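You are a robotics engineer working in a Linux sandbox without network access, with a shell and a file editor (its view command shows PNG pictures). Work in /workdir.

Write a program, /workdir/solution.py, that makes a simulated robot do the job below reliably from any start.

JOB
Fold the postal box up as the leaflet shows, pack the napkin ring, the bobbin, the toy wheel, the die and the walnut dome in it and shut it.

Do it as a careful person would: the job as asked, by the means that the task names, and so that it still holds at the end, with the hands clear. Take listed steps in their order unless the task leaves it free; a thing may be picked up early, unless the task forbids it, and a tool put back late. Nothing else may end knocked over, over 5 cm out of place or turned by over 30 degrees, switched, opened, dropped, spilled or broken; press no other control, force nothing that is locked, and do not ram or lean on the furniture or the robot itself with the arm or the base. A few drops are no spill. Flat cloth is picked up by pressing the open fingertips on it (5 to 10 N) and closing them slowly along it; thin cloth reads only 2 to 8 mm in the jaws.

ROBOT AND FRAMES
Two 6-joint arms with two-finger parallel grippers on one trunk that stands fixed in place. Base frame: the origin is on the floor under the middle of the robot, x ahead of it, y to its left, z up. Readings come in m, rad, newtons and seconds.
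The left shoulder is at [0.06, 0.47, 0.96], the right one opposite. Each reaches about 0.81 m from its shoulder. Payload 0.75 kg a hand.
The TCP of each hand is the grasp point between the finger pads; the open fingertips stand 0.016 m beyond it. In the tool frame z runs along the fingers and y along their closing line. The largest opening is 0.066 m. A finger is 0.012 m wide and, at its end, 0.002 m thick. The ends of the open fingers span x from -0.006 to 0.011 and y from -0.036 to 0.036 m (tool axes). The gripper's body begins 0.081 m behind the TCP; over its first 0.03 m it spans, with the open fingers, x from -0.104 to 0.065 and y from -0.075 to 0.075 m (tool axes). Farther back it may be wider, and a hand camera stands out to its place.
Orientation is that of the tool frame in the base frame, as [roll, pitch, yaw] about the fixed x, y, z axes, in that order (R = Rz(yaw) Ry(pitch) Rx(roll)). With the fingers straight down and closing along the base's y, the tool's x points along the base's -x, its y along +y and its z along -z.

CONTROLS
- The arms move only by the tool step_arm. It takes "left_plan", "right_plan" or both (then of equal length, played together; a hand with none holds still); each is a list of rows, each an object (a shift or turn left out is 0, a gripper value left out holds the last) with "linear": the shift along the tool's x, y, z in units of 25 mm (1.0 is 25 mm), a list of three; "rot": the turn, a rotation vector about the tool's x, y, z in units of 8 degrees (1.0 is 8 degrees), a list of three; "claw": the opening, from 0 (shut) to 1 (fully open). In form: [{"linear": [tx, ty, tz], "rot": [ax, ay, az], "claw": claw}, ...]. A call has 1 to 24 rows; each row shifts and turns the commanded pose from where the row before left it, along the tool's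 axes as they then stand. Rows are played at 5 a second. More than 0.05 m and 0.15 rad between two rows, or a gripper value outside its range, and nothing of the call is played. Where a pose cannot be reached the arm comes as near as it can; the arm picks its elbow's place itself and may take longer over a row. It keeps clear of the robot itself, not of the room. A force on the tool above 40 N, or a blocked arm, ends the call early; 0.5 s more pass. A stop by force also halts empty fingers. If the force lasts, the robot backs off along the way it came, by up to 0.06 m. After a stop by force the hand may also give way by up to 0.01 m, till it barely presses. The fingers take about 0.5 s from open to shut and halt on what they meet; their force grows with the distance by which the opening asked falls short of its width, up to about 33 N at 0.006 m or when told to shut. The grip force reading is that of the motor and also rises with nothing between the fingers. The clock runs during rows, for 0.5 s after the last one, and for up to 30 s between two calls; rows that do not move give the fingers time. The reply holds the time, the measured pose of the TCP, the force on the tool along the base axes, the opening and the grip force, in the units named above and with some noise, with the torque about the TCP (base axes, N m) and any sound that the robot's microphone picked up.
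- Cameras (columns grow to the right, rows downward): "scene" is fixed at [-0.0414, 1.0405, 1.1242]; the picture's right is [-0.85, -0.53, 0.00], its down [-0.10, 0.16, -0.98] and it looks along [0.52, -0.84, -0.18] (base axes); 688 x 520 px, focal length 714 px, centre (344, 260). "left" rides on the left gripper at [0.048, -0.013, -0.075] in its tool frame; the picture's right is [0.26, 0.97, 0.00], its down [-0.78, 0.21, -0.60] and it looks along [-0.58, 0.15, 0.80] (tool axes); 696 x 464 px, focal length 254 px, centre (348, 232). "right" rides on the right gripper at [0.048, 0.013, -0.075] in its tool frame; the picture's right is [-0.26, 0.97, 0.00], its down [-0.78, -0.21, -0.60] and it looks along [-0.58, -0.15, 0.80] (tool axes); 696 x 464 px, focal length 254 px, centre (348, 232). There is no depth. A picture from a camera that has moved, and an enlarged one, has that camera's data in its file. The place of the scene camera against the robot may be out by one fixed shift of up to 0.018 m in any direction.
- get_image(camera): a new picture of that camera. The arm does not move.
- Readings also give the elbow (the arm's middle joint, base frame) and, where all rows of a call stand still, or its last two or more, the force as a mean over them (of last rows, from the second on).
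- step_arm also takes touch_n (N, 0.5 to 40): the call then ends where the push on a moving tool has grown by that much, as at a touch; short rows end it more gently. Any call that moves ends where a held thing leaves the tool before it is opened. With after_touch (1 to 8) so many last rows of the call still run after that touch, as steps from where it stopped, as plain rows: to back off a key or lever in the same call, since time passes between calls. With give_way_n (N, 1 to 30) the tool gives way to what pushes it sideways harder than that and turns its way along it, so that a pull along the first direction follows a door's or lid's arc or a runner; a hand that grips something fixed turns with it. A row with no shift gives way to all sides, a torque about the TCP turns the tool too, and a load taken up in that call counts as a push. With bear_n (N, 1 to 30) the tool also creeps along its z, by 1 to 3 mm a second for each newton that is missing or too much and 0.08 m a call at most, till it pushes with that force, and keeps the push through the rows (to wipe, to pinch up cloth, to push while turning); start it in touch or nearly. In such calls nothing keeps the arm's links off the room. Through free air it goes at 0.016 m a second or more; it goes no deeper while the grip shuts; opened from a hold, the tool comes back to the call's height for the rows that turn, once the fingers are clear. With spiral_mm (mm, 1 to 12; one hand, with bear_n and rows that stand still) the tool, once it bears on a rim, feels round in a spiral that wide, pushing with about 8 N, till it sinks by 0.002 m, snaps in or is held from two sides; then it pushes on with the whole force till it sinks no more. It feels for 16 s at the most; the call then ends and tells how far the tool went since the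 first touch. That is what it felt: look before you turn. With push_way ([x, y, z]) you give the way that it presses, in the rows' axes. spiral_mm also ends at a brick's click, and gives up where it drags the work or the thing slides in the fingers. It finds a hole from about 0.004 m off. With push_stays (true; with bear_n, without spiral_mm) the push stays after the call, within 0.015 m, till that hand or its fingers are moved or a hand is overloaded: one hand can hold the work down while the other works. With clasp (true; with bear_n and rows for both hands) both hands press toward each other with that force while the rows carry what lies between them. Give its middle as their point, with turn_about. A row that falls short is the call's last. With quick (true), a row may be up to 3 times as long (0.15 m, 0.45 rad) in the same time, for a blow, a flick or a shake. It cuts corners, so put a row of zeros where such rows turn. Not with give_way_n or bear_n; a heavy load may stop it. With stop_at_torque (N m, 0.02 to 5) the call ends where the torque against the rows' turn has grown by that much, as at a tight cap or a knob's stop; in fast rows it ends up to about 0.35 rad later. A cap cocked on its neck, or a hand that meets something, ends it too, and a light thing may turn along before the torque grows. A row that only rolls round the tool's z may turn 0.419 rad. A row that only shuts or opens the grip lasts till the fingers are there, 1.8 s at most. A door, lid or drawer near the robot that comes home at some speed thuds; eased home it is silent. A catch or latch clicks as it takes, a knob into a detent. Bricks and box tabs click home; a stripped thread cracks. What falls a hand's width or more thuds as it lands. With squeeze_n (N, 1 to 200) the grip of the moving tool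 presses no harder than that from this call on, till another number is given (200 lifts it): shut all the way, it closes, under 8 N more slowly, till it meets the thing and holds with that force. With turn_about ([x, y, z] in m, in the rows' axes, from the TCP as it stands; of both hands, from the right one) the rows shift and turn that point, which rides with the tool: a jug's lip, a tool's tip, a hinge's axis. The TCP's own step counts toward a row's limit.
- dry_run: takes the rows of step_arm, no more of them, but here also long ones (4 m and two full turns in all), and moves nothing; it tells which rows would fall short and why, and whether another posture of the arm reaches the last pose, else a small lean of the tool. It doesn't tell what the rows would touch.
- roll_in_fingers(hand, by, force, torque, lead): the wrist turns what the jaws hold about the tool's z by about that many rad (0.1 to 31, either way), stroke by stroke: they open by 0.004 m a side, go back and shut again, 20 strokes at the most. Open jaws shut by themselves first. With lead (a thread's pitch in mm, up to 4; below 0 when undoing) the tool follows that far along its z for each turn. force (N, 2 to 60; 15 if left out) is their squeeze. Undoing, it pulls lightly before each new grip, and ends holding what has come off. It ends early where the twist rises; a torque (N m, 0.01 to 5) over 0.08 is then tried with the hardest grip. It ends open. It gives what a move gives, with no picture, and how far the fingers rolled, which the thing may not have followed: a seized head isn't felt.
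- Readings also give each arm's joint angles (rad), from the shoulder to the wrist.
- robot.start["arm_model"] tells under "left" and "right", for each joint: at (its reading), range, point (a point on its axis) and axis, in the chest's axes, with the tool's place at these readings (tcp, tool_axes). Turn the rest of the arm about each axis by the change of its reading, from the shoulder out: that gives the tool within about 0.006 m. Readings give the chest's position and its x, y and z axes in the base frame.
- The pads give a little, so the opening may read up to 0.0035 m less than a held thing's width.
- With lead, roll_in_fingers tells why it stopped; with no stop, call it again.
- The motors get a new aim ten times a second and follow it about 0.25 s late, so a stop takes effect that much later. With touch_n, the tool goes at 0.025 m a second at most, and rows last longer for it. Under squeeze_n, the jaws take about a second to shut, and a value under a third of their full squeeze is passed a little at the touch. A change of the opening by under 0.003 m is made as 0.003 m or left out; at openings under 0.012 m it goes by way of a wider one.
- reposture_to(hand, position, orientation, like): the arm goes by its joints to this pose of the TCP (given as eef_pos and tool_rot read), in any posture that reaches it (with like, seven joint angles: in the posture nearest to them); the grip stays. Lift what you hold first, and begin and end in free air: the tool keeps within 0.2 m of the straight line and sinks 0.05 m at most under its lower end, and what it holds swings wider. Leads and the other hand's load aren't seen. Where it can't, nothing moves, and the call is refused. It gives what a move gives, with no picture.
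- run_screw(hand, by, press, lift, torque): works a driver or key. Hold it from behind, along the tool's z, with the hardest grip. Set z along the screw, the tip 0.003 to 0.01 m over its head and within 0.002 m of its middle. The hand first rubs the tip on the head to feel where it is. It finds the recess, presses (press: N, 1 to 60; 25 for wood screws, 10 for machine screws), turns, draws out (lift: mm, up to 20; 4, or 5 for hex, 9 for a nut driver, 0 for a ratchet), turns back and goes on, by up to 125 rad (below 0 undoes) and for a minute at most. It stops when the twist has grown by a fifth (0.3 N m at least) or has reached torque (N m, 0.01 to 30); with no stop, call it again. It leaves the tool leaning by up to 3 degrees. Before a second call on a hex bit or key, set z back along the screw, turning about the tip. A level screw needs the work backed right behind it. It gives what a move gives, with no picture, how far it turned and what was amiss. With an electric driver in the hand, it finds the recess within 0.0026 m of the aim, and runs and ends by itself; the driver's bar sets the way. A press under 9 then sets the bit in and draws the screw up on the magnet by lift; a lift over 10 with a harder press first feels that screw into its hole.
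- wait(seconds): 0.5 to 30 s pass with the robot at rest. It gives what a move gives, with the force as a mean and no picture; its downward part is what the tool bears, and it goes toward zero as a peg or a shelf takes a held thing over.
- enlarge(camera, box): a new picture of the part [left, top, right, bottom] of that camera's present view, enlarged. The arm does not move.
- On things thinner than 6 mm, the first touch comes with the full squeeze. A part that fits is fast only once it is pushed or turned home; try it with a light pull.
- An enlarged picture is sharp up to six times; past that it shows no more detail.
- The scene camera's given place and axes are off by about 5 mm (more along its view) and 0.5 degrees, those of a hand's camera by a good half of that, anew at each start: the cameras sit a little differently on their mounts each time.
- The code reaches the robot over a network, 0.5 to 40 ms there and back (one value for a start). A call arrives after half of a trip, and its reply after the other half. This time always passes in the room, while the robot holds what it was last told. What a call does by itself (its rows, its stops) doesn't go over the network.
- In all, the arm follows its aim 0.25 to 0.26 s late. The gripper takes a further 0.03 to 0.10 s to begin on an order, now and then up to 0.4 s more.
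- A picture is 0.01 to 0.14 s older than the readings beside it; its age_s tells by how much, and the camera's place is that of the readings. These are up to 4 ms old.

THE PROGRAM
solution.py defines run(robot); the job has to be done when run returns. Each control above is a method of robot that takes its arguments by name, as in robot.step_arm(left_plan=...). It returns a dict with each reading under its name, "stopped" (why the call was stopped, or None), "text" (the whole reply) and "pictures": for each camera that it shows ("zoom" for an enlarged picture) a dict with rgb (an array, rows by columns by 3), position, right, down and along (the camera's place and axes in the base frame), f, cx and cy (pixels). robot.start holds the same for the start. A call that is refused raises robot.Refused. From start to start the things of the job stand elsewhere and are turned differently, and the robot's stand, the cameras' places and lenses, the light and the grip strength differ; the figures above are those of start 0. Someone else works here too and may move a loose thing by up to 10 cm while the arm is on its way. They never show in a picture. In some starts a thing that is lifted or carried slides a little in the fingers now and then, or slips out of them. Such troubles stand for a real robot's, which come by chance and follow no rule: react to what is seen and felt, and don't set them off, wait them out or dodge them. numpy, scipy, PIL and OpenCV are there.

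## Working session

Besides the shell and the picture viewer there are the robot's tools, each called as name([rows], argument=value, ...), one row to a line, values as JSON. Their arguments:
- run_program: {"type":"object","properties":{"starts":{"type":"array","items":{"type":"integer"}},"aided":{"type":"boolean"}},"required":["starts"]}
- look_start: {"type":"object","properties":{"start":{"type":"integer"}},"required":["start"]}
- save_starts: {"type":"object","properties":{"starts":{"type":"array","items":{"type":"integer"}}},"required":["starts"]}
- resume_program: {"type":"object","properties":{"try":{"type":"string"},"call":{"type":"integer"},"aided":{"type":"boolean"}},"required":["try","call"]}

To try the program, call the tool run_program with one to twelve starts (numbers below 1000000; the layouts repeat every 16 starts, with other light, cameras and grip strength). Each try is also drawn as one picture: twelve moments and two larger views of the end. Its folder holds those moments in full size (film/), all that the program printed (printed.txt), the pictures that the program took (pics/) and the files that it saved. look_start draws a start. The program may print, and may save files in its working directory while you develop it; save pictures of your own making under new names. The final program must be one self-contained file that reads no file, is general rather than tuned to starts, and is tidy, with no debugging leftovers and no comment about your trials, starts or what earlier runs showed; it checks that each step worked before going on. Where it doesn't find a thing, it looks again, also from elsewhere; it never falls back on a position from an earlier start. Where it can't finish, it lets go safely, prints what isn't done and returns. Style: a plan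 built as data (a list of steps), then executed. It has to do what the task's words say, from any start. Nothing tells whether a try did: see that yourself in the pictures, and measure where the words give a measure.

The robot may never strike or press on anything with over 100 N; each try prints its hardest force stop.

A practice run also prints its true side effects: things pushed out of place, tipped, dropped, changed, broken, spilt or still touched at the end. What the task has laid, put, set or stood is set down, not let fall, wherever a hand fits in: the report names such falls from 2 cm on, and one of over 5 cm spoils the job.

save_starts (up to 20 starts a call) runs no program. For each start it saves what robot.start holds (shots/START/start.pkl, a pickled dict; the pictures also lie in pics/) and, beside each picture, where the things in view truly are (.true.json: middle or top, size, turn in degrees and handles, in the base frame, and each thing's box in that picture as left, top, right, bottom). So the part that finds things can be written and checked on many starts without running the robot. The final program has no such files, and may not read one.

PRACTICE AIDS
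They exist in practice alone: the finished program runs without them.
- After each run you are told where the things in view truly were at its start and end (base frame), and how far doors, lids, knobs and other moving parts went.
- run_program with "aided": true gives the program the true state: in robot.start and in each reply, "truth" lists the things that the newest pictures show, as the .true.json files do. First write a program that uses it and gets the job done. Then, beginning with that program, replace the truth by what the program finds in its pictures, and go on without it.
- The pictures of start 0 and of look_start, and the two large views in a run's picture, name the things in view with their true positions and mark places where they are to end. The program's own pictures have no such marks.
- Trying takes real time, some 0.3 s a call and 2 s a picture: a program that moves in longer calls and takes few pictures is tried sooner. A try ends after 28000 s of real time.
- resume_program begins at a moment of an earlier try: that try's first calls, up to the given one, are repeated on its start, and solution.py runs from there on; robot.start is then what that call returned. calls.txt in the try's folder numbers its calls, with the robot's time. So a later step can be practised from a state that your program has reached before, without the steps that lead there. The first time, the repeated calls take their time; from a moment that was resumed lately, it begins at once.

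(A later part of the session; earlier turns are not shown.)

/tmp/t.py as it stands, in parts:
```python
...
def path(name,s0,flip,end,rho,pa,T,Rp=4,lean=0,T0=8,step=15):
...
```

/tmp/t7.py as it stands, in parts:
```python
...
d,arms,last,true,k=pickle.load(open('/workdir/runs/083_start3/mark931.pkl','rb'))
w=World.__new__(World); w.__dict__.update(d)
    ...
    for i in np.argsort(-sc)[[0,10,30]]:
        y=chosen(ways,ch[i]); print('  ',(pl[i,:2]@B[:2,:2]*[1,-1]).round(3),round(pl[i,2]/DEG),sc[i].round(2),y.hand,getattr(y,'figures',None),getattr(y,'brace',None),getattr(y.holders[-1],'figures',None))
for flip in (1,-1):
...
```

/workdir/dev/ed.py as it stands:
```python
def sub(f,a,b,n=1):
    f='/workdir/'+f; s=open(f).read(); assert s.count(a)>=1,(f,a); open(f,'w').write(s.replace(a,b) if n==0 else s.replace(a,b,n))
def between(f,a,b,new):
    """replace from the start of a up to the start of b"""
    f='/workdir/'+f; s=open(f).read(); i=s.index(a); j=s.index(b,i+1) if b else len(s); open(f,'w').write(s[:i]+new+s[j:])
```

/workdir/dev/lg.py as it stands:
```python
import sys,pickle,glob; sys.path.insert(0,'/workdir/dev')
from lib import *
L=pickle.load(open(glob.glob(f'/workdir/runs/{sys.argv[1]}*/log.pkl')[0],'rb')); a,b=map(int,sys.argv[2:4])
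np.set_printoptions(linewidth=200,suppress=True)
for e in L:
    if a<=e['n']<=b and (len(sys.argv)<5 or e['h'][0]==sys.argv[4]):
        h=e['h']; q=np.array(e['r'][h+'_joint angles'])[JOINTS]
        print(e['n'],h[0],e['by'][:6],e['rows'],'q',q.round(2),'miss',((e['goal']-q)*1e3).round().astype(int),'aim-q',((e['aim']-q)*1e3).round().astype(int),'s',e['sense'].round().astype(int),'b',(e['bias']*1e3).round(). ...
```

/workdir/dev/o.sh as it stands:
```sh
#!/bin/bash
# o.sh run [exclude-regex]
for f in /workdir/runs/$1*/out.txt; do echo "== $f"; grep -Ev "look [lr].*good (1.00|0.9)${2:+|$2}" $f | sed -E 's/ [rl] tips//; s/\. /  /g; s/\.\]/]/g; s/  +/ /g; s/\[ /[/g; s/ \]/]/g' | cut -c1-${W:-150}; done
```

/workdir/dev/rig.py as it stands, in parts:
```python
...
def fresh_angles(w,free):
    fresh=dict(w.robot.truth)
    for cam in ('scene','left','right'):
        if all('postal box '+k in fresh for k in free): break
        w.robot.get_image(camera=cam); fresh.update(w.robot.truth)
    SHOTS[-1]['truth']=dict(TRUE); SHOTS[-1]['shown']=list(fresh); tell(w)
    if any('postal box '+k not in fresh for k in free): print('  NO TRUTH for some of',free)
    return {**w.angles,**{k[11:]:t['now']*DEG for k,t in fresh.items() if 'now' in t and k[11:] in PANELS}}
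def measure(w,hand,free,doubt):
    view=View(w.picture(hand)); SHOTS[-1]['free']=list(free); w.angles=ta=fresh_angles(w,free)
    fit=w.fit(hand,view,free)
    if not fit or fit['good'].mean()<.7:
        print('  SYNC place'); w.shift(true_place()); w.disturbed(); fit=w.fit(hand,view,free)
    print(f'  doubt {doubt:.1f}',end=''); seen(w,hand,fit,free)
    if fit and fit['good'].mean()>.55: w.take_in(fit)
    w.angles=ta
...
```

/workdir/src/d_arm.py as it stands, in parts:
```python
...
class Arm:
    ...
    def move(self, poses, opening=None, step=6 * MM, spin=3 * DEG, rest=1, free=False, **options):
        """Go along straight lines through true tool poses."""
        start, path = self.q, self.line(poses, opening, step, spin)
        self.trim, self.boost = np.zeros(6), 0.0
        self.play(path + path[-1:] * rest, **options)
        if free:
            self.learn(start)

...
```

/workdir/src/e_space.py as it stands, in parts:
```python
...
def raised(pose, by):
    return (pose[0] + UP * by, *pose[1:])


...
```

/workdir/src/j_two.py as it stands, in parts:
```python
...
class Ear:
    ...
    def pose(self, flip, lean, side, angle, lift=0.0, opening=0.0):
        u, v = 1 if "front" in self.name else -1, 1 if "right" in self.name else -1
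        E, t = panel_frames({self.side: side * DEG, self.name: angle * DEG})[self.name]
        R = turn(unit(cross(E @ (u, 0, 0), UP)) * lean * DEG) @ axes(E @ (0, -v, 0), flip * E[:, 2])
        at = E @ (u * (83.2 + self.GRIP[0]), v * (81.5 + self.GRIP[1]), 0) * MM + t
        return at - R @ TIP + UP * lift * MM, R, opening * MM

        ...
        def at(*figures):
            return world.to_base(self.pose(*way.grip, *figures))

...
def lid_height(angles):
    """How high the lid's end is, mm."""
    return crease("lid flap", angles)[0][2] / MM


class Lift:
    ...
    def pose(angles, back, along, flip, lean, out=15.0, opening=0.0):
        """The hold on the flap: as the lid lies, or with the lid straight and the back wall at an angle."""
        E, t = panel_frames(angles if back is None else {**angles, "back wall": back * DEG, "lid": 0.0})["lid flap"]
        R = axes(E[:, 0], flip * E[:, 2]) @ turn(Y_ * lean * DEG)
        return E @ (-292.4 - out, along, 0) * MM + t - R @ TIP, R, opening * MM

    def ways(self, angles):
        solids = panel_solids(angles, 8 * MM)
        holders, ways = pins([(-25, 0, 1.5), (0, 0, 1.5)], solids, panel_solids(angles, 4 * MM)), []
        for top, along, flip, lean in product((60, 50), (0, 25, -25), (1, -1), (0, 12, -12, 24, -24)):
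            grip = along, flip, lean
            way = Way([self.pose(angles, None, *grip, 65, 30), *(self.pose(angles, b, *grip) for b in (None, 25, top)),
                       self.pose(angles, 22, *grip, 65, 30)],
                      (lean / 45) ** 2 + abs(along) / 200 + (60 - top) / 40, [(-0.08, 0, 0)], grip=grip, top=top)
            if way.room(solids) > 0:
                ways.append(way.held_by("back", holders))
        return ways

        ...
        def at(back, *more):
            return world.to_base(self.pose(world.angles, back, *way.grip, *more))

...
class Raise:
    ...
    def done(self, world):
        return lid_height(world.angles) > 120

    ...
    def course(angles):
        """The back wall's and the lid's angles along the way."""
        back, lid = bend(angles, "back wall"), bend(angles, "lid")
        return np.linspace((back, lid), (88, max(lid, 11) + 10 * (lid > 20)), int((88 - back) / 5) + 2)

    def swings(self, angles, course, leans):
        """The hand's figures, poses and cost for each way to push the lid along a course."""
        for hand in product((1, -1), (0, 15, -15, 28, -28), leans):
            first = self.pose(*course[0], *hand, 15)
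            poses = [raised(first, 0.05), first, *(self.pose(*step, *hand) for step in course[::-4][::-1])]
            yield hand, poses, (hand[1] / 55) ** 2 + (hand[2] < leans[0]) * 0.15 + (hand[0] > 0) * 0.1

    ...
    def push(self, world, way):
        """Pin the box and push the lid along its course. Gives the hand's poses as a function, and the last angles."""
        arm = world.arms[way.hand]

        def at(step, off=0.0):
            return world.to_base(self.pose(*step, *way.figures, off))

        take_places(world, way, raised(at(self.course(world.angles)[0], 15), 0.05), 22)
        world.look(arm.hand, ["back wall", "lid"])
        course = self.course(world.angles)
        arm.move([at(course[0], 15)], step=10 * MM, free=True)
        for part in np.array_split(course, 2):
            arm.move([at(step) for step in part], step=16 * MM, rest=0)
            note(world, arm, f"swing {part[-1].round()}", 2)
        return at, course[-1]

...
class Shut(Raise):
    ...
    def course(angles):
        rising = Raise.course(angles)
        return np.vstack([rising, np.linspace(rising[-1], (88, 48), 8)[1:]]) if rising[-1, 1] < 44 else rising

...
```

```bash
cd /workdir; W=140 dev/o.sh 084 'drag|roll|pry|touch|down|took|left [ntbdw]|look|SYNC' | awk '/\[17\]/{f=1} f||/MARK/'
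```

```text
MARK 558 0s 0s [13] fold the right lid wing to 50 degrees
MARK 657 1210s 102s [14] fold the right lid wing to 88 degrees
MARK 673 1236s 116s [15] fold the left lid wing to 50 degrees
MARK 714 1314s 156s [16] fold the left lid wing to 88 degrees
MARK 714 1314s 156s [17] fold the lid flap to 25 degrees
 route from [0.344 0.344] 44 -> here right cost 0.00 score 1.30 {'most': 44} (-1, 0)
 STOP 725 stopped in row 1 (right hand): the force on the tool passed its limit at 40 N (the readings are from after the stop); th
Trying to fold the lid flap to 25 degrees: the right arm was stopped in row 1 (right hand): the force on the tool passed its limit at 40 N (
 T 731 {lid flap: 1}
 route from [0.343 0.343] 44 -> here right cost 0.00 score 1.30 {'most': 44} (-1, 0)
 T 752 {lid flap: 54}
MARK 752 1377s 186s [18] fold the lid flap to 50 degrees
MARK 752 1377s 186s [19] lift the lid
 route from [0.344 0.342] 45 -> [0.37 0.349] 44 right cost 0.53 score 0.77 {'grip': (0, 1, 24), 'top': 50} 
 T 755 {wall top: 80}
 T 764 {box: (0.506, 0.028, 44.0, 0)}
 route from [0.37 0.347] 44 -> here right cost 0.28 score 1.01 {'grip': (0, 1, 24), 'top': 60} 
 T 770 {lid flap: 53}
 776 pin: [-24.9 1.1 1.6] [-25.7 -0.3 2.3] lag [0.3 -0.3 1.3] F [-0 3 18] w 1.8/4.0 sq 0
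 780 grip: [-299.1 -0.1 13.6] [-300.5 -0.1 12.5] lag [-1.4 0.1 0] F [-2 -0 3] w 1.8/0.0 sq 33
 T 781 {lid flap: 54}
 782 lid 36: [-254 -1.2 133.4] [-255.8 -1.2 133.3] lag [1.9 1.3 3] F [3 2 -6] w 1.8/0.0 sq 32
 T 783 {lid flap: 51, right side: 88, back wall: 27, lid: 10}
 784 lid 60: [-183.8 -1.9 190.4] [-185.4 -1.9 191.1] lag [1.1 2 1.3] F [-5 1 -8] w 1.8/0.0 sq 33
 786 lid 23: [-278.1 -1.1 97.4] [-279.8 -1.1 97] lag [-0.7 1.1 -2.6] F [7 0 -3] w 1.8/0.0 sq 33
 T 792 {back wall: 15}
 NO TRUTH for some of ['back wall', 'lid', 'lid flap']
MARK 795 1440s 223s [20] raise the back wall
 route from [0.37 0.345] 43 -> here right cost 0.36 score 0.95 {'figures': (1, 28, 34)} 
 T 799 {box: (0.507, 0.033, 45.0, 1)}
 805 pin: [0.7 1.4 1.5] [-0.5 -0.6 2.4] lag [-0.2 -0.4 1.3] F [2 6 31] w 2.5/4.0 sq 0
 808 swing [49 5]: [-207.9 3.4 136.7] [-207.9 -1.2 134.2] lag [0.5 0.2 -0.6] F [-5 -0 1] w 5.3/6.0 sq 0
 T 809 {inner wall: 99, back wall: 8, lid: -3}
 810 swing [88 11]: [-73.4 4.5 173] [-73.4 -0.2 170.5] lag [1 -0.8 2.3] F [-5 1 -1] w 5.3/6.0 sq 0
 T 816 {back wall: 9}
 NO TRUTH for some of ['back wall', 'lid']
 route from [0.382 0.337] 45 -> here right cost 0.36 score 0.95 {'figures': (1, 28, 34)} 
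 T 822 {lid flap: 46, lid: -2}
 827 pin: [0.8 1.3 1.4] [-0.3 -0.6 2.2] lag [-0.2 -0.3 1.5] F [0 2 24] w 2.3/4.0 sq 0
 830 swing [49 6]: [-212.9 3.2 128.9] [-212.9 -2.9 125.7] lag [3.9 1.1 6.4] F [-4 1 1] w 6.9/6.0 sq 0
 T 831 {back wall: 7, lid: -3}
 832 swing [88 11]: [-75 3.1 165.9] [-75.1 -3 162.7] lag [2.4 1.2 9.6] F [-6 1 -0] w 6.9/6.0 sq 0
 T 838 {back wall: 8}
 NO TRUTH for some of ['back wall', 'lid']
 route from [0.382 0.334] 45 -> here right cost 0.36 score 0.95 {'figures': (1, 28, 34)} 
 T 844 {lid flap: 40}
 850 pin: [0.7 0.7 1.2] [0 -0.6 1.8] lag [-0.4 -0.1 1.8] F [1 -5 20] w 1.6/4.0 sq 0
 853 swing [46 5]: [-219.4 4.1 121.2] [-219.4 -1.8 118.1] lag [1.3 0.2 6.7] F [-2 0 -2] w 6.7/6.0 sq 0
 T 854 {back wall: 6}
 855 swing [88 11]: [-74 5.9 162.6] [-74 0 159.4] lag [1.3 -1.6 13] F [-6 1 -1] w 6.7/6.0 sq 0
 T 861 {back wall: 8, box: (0.504, 0.036, 45.0, 0)}
 NO TRUTH for some of ['back wall', 'lid']
Traceback (most recent call last):
 File "/workdir/dev/rig.py", line 109, in go
 OPT['step']=k; OPT['level']=levels.get(k,1); mark(w,k,plan[k].what); carry_out(w,P,plan[k:])
 ~~~~~~~~~^^^^^^^^^^^^^^
 File "/workdir/src/m_run.py", line 44, in carry_out
 raise Failed(f"could not {step.what}")
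lib.Failed: could not raise the back wall
```

```bash
cd /workdir; W=150 dev/o.sh 084 'look' | sed -n '/\[17\]/,/\[18\]/p' | head -8; python dev/lg.py 084 719 725 r; python - <<'E'
import sys; sys.path.insert(0,'/workdir/dev')
from ed import *
sub('src/j_two.py','first = self.pose(*course[0], *hand, 15)','first = self.pose(*course[0], *hand, 32)')
sub('src/j_two.py','raised(at(self.course(world.angles)[0], 15), 0.05)','raised(at(self.course(world.angles)[0], 32), 0.05)')
sub('src/j_two.py','arm.move([at(course[0], 15)], step=10 * MM, free=True)','arm.move([at(course[0], 32)], step=10 * MM, free=True)')
sub('src/j_two.py','product((60, 50), (0, 25','product((86, 74, 62, 50), (0, 25')
sub('src/j_two.py','(60 - top) / 40','(86 - top) / 90')
sub('src/j_two.py','for b in (None, 25, top)),\n                       self.pose(angles, 22, *grip, 65, 30)]','for b in (None, 25, 45, top)),\n                       self.pose(angles, top / 2 - 3, *grip, 65, 30)]')
sub('src/j_two.py','lid_height(world.angles) > 120','lid_height(world.angles) > 105')
sub('dev/rig.py','''    return {**w.angles,**{k[11:]:t['now']*DEG for k,t in fresh.items() if 'now' in t and k[11:] in PANELS}}''','''    return {k[11:]:t['now']*DEG for k,t in fresh.items() if 'now' in t and k[11:] in PANELS}''')
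sub('dev/rig.py','w.angles=ta=fresh_angles(w,free)','ta=fresh_angles(w,free); w.angles={**w.angles,**ta}')
sub('dev/rig.py','    w.angles=ta\n','    w.angles={**w.angles,**ta}\n')
E
sed -i "s/getattr(y,'figures',None),/getattr(y,'figures',None),getattr(y,'top',None),/" /tmp/t7.py; python /tmp/t7.py | sed -n 1,4p
```

```text
MARK 714 1314s 156s [17] fold the lid flap to 25 degrees
 route from [0.344 0.344] 44 -> here right cost 0.00 score 1.30 {'most': 44} (-1, 0)
 721 touch: [-266 -0.6 -0] [-331.9 -0.9 -2.5] lag [1.4 0.8 1.2] F [-2 -1 6] w 66.0/66.0 sq 0
 724 down: [-266.2 -0.7 -0.3] [-328.3 -1 -2.8] lag [0.7 -0 1.6] F [-6 1 29] w 62.1/61.1 sq 0
 STOP 725 stopped in row 1 (right hand): the force on the tool passed its limit at 40 N (the readings are from after the stop); th
Trying to fold the lid flap to 25 degrees: the right arm was stopped in row 1 (right hand): the force on the tool passed its limit at 40 N (the readin
 T 731 {lid flap: 1}
 route from [0.343 0.343] 44 -> here right cost 0.00 score 1.30 {'most': 44} (-1, 0)
719 r move 2 q [0.87 0.37 2.19 0.06 0.53 1.69] miss [ 2 -6  2  3 -3 -7] aim-q [ -3  12   5  24   4 -29] s [-1  1  1  0 -1  1] b [-3 -2 -4] F [0 0 2]
720 r move 4 q [0.87 0.39 2.19 0.07 0.51 1.67] miss [ 4 -3  3 -6 -4 15] aim-q [  0  12   5  16   0 -13] s [-1  1  1  0 -1  1] b [-2 -5 -4] F [0 0 2]
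721 r press 1 q [0.87 0.4  2.19 0.07 0.5  1.67] miss [ 4 -5  3 -6 -2 15] aim-q [  0  17   1  15   4 -13] s [-1  0  0  0 -1  1] b [-2 -5 -4] F [-1 -2  6]
722 r press 2 q [0.87 0.4  2.19 0.07 0.51 1.67] miss [-1 -7  2 -2 -2  8] aim-q [ -3  25  -2  18   5 -19] s [-1  1 -1  0  0  0] b [-2 -5 -4] F [-5 -5 14]
723 r press 1 q [0.87 0.4  2.19 0.07 0.51 1.67] miss [-1 -7  2 -2 -2  8] aim-q [ -4  39   4  18   2 -17] s [-1  1 -1  0  0  0] b [-2 -5 -4] F [-6 -4 21]
724 r press 1 q [0.87 0.4  2.19 0.06 0.51 1.68] miss [-3 -7  2  6 -2 -2] aim-q [ -6  47   9  27  -1 -25] s [-1  1 -1  0  0  0] b [-2 -5 -4] F [-5 -4 29]
725 r pry 2 q [0.87 0.4  2.19 0.05 0.51 1.69] miss [-5 -7  4 12 -2 -9] aim-q [ -8  47  11  33  -1 -32] s [-1  1 -1  0  0  0] b [-2 -5 -4] F [-3 -1 10]
lift the lid 120 [np.float64(217.65)] 2.2 71 857
   [0.35  0.361] 46 0.72 right None 50 None None
   [0.41  0.397] 34 0.62 right None 50 None None
   [0.35  0.397] 46 0.57 right None 50 None None
```

```bash
cd /workdir; python - <<'E'
import sys; sys.path.insert(0,'/workdir/dev')
from ed import *
sub('src/j_two.py','product((86, 74, 62, 50), (0, 25','product((60, 50), (0, 25')
sub('src/j_two.py','(86 - top) / 90','(60 - top) / 50')
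sub('src/j_two.py','for b in (None, 25, 45, top))','for b in (None, 25, top))')
E
```

```text
(no output)
```

resume_program(try="079_start3", call=558, aided=true)

```text
start 3: the program ran to its end; ended at 1923 s after 541 calls; force stops 0; side effects: none; picture: runs/085_start3/film.png
truly, at the start (base frame, m): postal box middle [0.255, -0.203, 0.741], turned 140.0 degrees; napkin ring middle [0.468, 0.046, 0.754], turned -119.0 degrees; postal box inside top [0.254, -0.204, 0.743], turned 140.0 degrees; bobbin middle [0.523, 0.001, 0.756], turned -124.0 degrees; toy wheel middle [0.474, -0.061, 0.75], turned -117.0 degrees; die middle [0.605, -0.07, 0.755], turned -96.0 degrees; walnut dome middle [0.562, -0.12, 0.754], turned -128.0 degrees; leaflet middle [0.421, -0.423, 0.873], turned -136.0 degrees; postal box left side middle [0.334, -0.269, 0.741], turned to 0.0 degrees (shut 90.0, open 0.0); postal box left back ear middle [0.265, -0.352, 0.741], turned to 0.0 degrees (shut 90.0, open 0.0); postal box left front ear middle [0.405, -0.184, 0.741], turned to -0.0 degrees (shut 90.0, open 0.0); postal box right front ear middle [0.247, -0.052, 0.741], turned to -0.0 degrees (shut 90.0, open 0.0); postal box inner wall middle [0.356, -0.082, 0.741], turned to 0.0 degrees (shut 90.0, open 0.0); postal box wall top middle [0.34, -0.101, 0.741], turned to 0.0 degrees (shut 90.0, open 0.0); postal box back wall middle [0.185, -0.286, 0.741], turned to -0.0 degrees (shut 90.0, open 0.0); postal box left lid wing middle [0.189, -0.427, 0.741], turned to 0.0 degrees (shut 90.0, open 0.0)
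truly, at the end (base frame, m): postal box middle [0.41, -0.078, 0.741], turned 146.0 degrees; postal box back wall middle [0.362, -0.15, 0.763], turned to 89.7 degrees (shut 90.0, open 0.0); postal box right back ear middle [0.316, -0.115, 0.763], turned to 89.5 degrees (shut 90.0, open 0.0); postal box lid middle [0.407, -0.082, 0.781], turned to 92.6 degrees (shut 90.0, open 0.0); postal box right lid wing middle [0.344, -0.037, 0.765], turned to 89.2 degrees (shut 90.0, open 0.0); postal box right side middle [0.342, -0.032, 0.763], turned to 89.3 degrees (shut 90.0, open 0.0); postal box left side middle [0.478, -0.123, 0.763], turned to 89.3 degrees (shut 90.0, open 0.0); leaflet middle [0.421, -0.423, 0.873], turned -136.0 degrees; postal box wall top middle [0.456, -0.008, 0.785], turned to 80.2 degrees (shut 90.0, open 0.0); postal box inner wall middle [0.454, -0.011, 0.764], turned to 98.8 degrees (shut 90.0, open 0.0); postal box front wall middle [0.458, -0.005, 0.763], turned to 89.4 degrees (shut 90.0, open 0.0)
truly, parts that move: postal box left side turns from 90 (shut) to 0 (open) degrees: 0 at the start, 0 to 89.3 on the way, 89.3 at the end; postal box left back ear turns from 90 (shut) to 0 (open) degrees: 0 at the start, 0 to 90 on the way, 89.5 at the end; postal box left front ear turns from 90 (shut) to 0 (open) degrees: -0 at the start, -0 to 89.7 on the way, 89.7 at the end; postal box right front ear turns from 90 (shut) to 0 (open) degrees: -0 at the start, -0 to 90.6 on the way, 89.7 at the end; postal box inner wall turns from 90 (shut) to 0 (open) degrees: 0 at the start, 0 to 98.8 on the way, 98.8 at the end; postal box wall top turns from 90 (shut) to 0 (open) degrees: 0 at the start, 0 to 80.8 on the way, 80.2 at the end; postal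 box back wall turns from 90 (shut) to 0 (open) degrees: -0 at the start, -0.7 to 90.6 on the way, 89.7 at the end; postal box left lid wing turns from 90 (shut) to 0 (open) degrees: 0 at the start, 0 to 172 on the way, 94.5 at the end
```

```bash
cd /workdir; W=140 dev/o.sh 085 'drag|roll|pry|touch|down|took|left [ntbdw]|look|SYNC' | awk '/\[19\]/{f=1} f||/MARK|STOP/' | grep -Ev '^ T.*(ring|bobbin|wheel|die|dome)'
```

```text
MARK 558 0s 0s [13] fold the right lid wing to 50 degrees
MARK 643 1190s 99s [14] fold the right lid wing to 88 degrees
MARK 659 1218s 115s [15] fold the left lid wing to 50 degrees
MARK 752 1379s 206s [16] fold the left lid wing to 88 degrees
MARK 752 1379s 206s [17] fold the lid flap to 25 degrees
MARK 787 1440s 240s [18] fold the lid flap to 50 degrees
MARK 787 1440s 240s [19] lift the lid
 route from [0.372 0.348] 42 -> here right cost 0.28 score 0.43 {'grip': (0, 1, 24), 'top': 60} 
 799 pin: [-23.8 1.9 1.3] [-24.7 0.2 2.1] lag [-0.7 -1 1.6] F [-1 -2 21] w 2.1/4.0 sq 0
 T 800 {back wall: 0}
 803 grip: [-299.4 0.1 12.5] [-300.9 0.1 11.5] lag [-0.9 0 -0.4] F [-6 -1 5] w 1.8/0.0 sq 33
 T 804 {lid flap: 56}
 805 lid 36: [-253.4 -1.5 132.9] [-255.2 -1.5 132.9] lag [1.4 1.5 2.9] F [3 1 -6] w 1.8/0.0 sq 33
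 T 806 {lid flap: 52, right side: 88, back wall: 27, lid: 10}
 807 lid 60: [-181.6 -1.9 190.7] [-183.2 -1.9 191.4] lag [-0.7 2 0.8] F [-5 -1 -9] w 1.8/0.0 sq 33
 809 lid 23: [-277.3 -0.6 96.3] [-279.1 -0.6 95.9] lag [-1 0.7 -1.4] F [2 -1 -2] w 1.8/0.0 sq 33
 T 815 {lid flap: 53, box: (0.503, 0.03, 42.0, 0)}
 NO TRUTH for some of ['back wall', 'lid', 'lid flap']
MARK 818 1484s 268s [20] raise the back wall
 route from [0.371 0.343] 41 -> here right cost 0.51 score 0.76 {'figures': (1, 28, 24)} 
 829 pin: [0.8 2.5 0.9] [-0.3 0.5 1.8] lag [-0.2 -1.4 1.9] F [-0 10 18] w 2.5/4.0 sq 0
 832 swing [50 4]: [-214.5 2.9 138.2] [-214.5 -2 135.7] lag [2.2 0.4 -1.9] F [-7 1 2] w 5.5/6.0 sq 1
 T 833 {lid flap: 55, inner wall: 99, lid: 10, right back ear: 84}
 834 swing [88 11]: [-74.7 0 175.7] [-74.8 -4.7 173.2] lag [1.9 3 0.1] F [-8 0 -2] w 5.3/6.0 sq 0
 T 835 {lid: 11, back wall: 87}
 T 841 {right back ear: 82, lid: 0}
 NO TRUTH for some of ['back wall', 'lid']
MARK 844 1526s 294s [21] pack the napkin ring
 route from [0.376 0.334] 43 -> [0.19 0.337] 56 right cost 0.03 score 1.27 {} 
 T 848 {back wall: 31}
 route from [0.221 0.339] 54 -> [0.19 0.361] 56 right cost 0.03 score 0.43 {} 
 T 873 {back wall: 28, box: (0.39, -0.108, 56.0, 0)}
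 route from [0.199 0.352] 56 -> here right cost 0.03 score 1.02 {} 
Trying to pack the napkin ring: the napkin ring is not in the fingers.
 route from [0.199 0.352] 56 -> here right cost 0.03 score 1.02 {} 
MARK 898 1621s 347s [22] pack the bobbin
 route from [0.199 0.352] 56 -> here right cost 0.24 score 1.02 {} 
MARK 914 1649s 361s [23] pack the toy wheel
 route from [0.199 0.352] 56 -> here right cost 0.00 score 1.02 {} 
MARK 928 1679s 374s [24] pack the die
 route from [0.197 0.357] 56 -> here right cost 0.36 score 0.94 {} 
MARK 952 1725s 396s [25] pack the walnut dome
 route from [0.196 0.357] 56 -> here right cost 0.12 score 1.07 {} 
MARK 965 1749s 406s [26] shut the lid
 route from [0.196 0.358] 56 -> [0.21 0.349] 56 right cost 0.17 score 0.96 {'figures': (1, 15, 32)} 
 route from [0.207 0.347] 56 -> here right cost 0.36 score 0.22 {'figures': (1, 28, 32)} 
 T 981 {lid flap: 54, lid: -2}
 987 pin: [84.7 1.1 44.7] [83.1 0.2 45.8] lag [-0.7 -0.7 1.8] F [1 1 19] w 2.1/4.0 sq 0
 T 988 {front wall: 90}
 991 swing [74 8]: [-124 3 175.3] [-124.1 -2.5 172.5] lag [2.1 0.8 -1.5] F [-5 1 0] w 6.2/6.0 sq 0
 T 992 {lid flap: 55, right front ear: 91, lid: 6}
 993 swing [88 48]: [-38.2 4.4 101.2] [-38.3 -1.1 98.3] lag [-1.3 -0.6 -6.2] F [1 -0 4] w 6.2/6.0 sq 0
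 T 994 {lid: 42, back wall: 91}
 996 level: [-29 5 72.8] [-29 -0.5 69.9] lag [-0.9 -1.1 -3.8] F [-4 2 3] w 6.2/6.0 sq 0
 T 999 {lid: 66}
 1001 on lid: [99.4 0.3 84.1] [48.1 0.3 89.2] lag [0.5 -0.3 -1.1] F [-3 -9 -0] w 51.5/52.0 sq 0
 T 1002 {lid: 71, front wall: 89}
 1010 braced: [-91.9 1.4 27] [-137.9 10.6 0] lag [0.1 -1 0.5] F [0 1 21] w 54.1/56.0 sq 0
 T 1011 {back wall: 90}
 1012 tuck 13: [86.6 1.2 77.9] [35.1 1.3 82.7] lag [-1.8 -1.2 0.6] F [5 9 0] w 51.7/52.0 sq 1
 1013 tuck 5: [74.5 0.9 77] [22.7 1.1 82.2] lag [2.7 -0.9 -1.1] F [6 8 1] w 52.0/52.0 sq 2
 1014 tuck -2: [67.5 2.1 75.5] [15.5 2.5 80.7] lag [3.1 -2.3 -1.6] F [7 6 2] w 52.2/52.0 sq 2
 1015 tuck -5: [65.7 0.3 74.7] [13.6 0.5 79.9] lag [2.1 -0.4 -1.7] F [11 9 2] w 52.4/52.0 sq 3
 1018 tucked: [65.7 -0.3 73.8] [13.5 -0.2 79] lag [2.1 0.2 -0.8] F [8 4 3] w 52.4/52.0 sq 3
 1021 entered: [69 0.8 50.6] [18.3 0.8 63] lag [1.3 -0.9 0.4] F [1 -9 -0] w 52.2/52.0 sq 2
 T 1022 {back wall: 86, lid: 84, right lid wing: 89, left lid wing: 94}
 1024 clear: [97.4 0.6 53.5] [47.3 0.6 65.6] lag [-0.6 -0.5 1.9] F [-2 -8 -2] w 51.5/52.0 sq 0
 1030 home: [95.2 -9 46.2] [49.7 -8.4 66.7] lag [-0.2 8 -22.8] F [2 6 26] w 49.9/52.0 sq 0
 1033 off: [97.1 -7.7 65.4] [50 -6.9 86.3] lag [-1.1 -1.1 0.6] F [0 1 -3] w 51.5/52.0 sq 0
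 T 1034 {lid flap: 90, front wall: 89}
 route from [0.226 0.346] 56 -> here right cost 0.07 score 0.95 {'figures': (-1, 15, 32)} 
 T 1041 {right front ear: 90}
 1047 pin: [87.3 35 40.5] [82 35 42.6] lag [-1.5 0 4.8] F [1 -4 32] w 5.7/4.0 sq 5
 T 1048 {front wall: 90}
 1050 swing [87 86]: [-28.2 -3.4 51.3] [-28.2 3.2 53.1] lag [1.9 0.7 -1.1] F [-5 2 2] w 6.9/6.0 sq 0
 1052 swing [88 96]: [-22.1 -3.3 43.1] [-22.1 2.9 44.8] lag [-2.4 0.8 -6] F [-7 1 8] w 6.4/6.0 sq 0
 T 1053 {lid: 92, wall top: 81, front wall: 90, lid flap: 88, back wall: 91}
 1054 level: [-20.7 -2.4 43.3] [-20.7 3.8 45] lag [-3.7 -0 -6.2] F [-5 2 8] w 6.4/6.0 sq 0
 T 1055 {right back ear: 90, wall top: 80}
 1059 on lid: [99 0.2 84.7] [47.5 0 89.7] lag [1.1 -0.1 -1.7] F [-3 -9 -1] w 51.7/52.0 sq 0
 T 1060 {front wall: 89}
 1069 braced: [-92.6 0.9 27.4] [-138 5.8 -0.6] lag [0.5 -0.6 0.6] F [8 -2 17] w 53.6/56.0 sq 0
 1071 tuck 13: [83.7 2.5 77] [32.2 2.7 82.1] lag [1 -2.5 1.3] F [3 9 1] w 51.7/52.0 sq 0
 1072 tuck 5: [67.9 3.9 75.5] [16.5 4.2 81] lag [9 -3.9 0.3] F [1 7 1] w 51.7/52.0 sq 0
 1073 tuck -2: [58.7 3.2 74.2] [7.3 3.7 79.8] lag [11.4 -3.3 -0.5] F [2 6 1] w 51.7/52.0 sq 0
 1074 tuck -5: [55.4 3.3 73.5] [4 3.8 79.2] lag [11.9 -3.4 -0.8] F [3 6 0] w 51.7/52.0 sq 0
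 1077 tucked: [53.5 3.3 73.4] [2.2 3.9 79.2] lag [13.7 -3.5 -0.7] F [-0 -0 1] w 51.7/52.0 sq 0
 1083 entered: [70 1.1 51.1] [19.8 1.1 63.5] lag [0.1 -1.1 -0.1] F [-0 -2 -2] w 51.7/52.0 sq 0
 1086 clear: [99.1 1.3 52] [48.8 1 63.9] lag [-2.1 -1.1 3.5] F [-2 -9 -1] w 51.7/52.0 sq 0
 1092 home: [96.9 1.1 19.5] [49.5 1.2 40.3] lag [-0.8 -1.1 3.5] F [-1 -2 1] w 51.7/52.0 sq 0
 1095 off: [99 3.6 37.4] [51.4 3.4 57.7] lag [-1.4 -1.9 1.9] F [-0 -5 -2] w 51.7/52.0 sq 0
MARK 1099 1922s 505s [27] end
```

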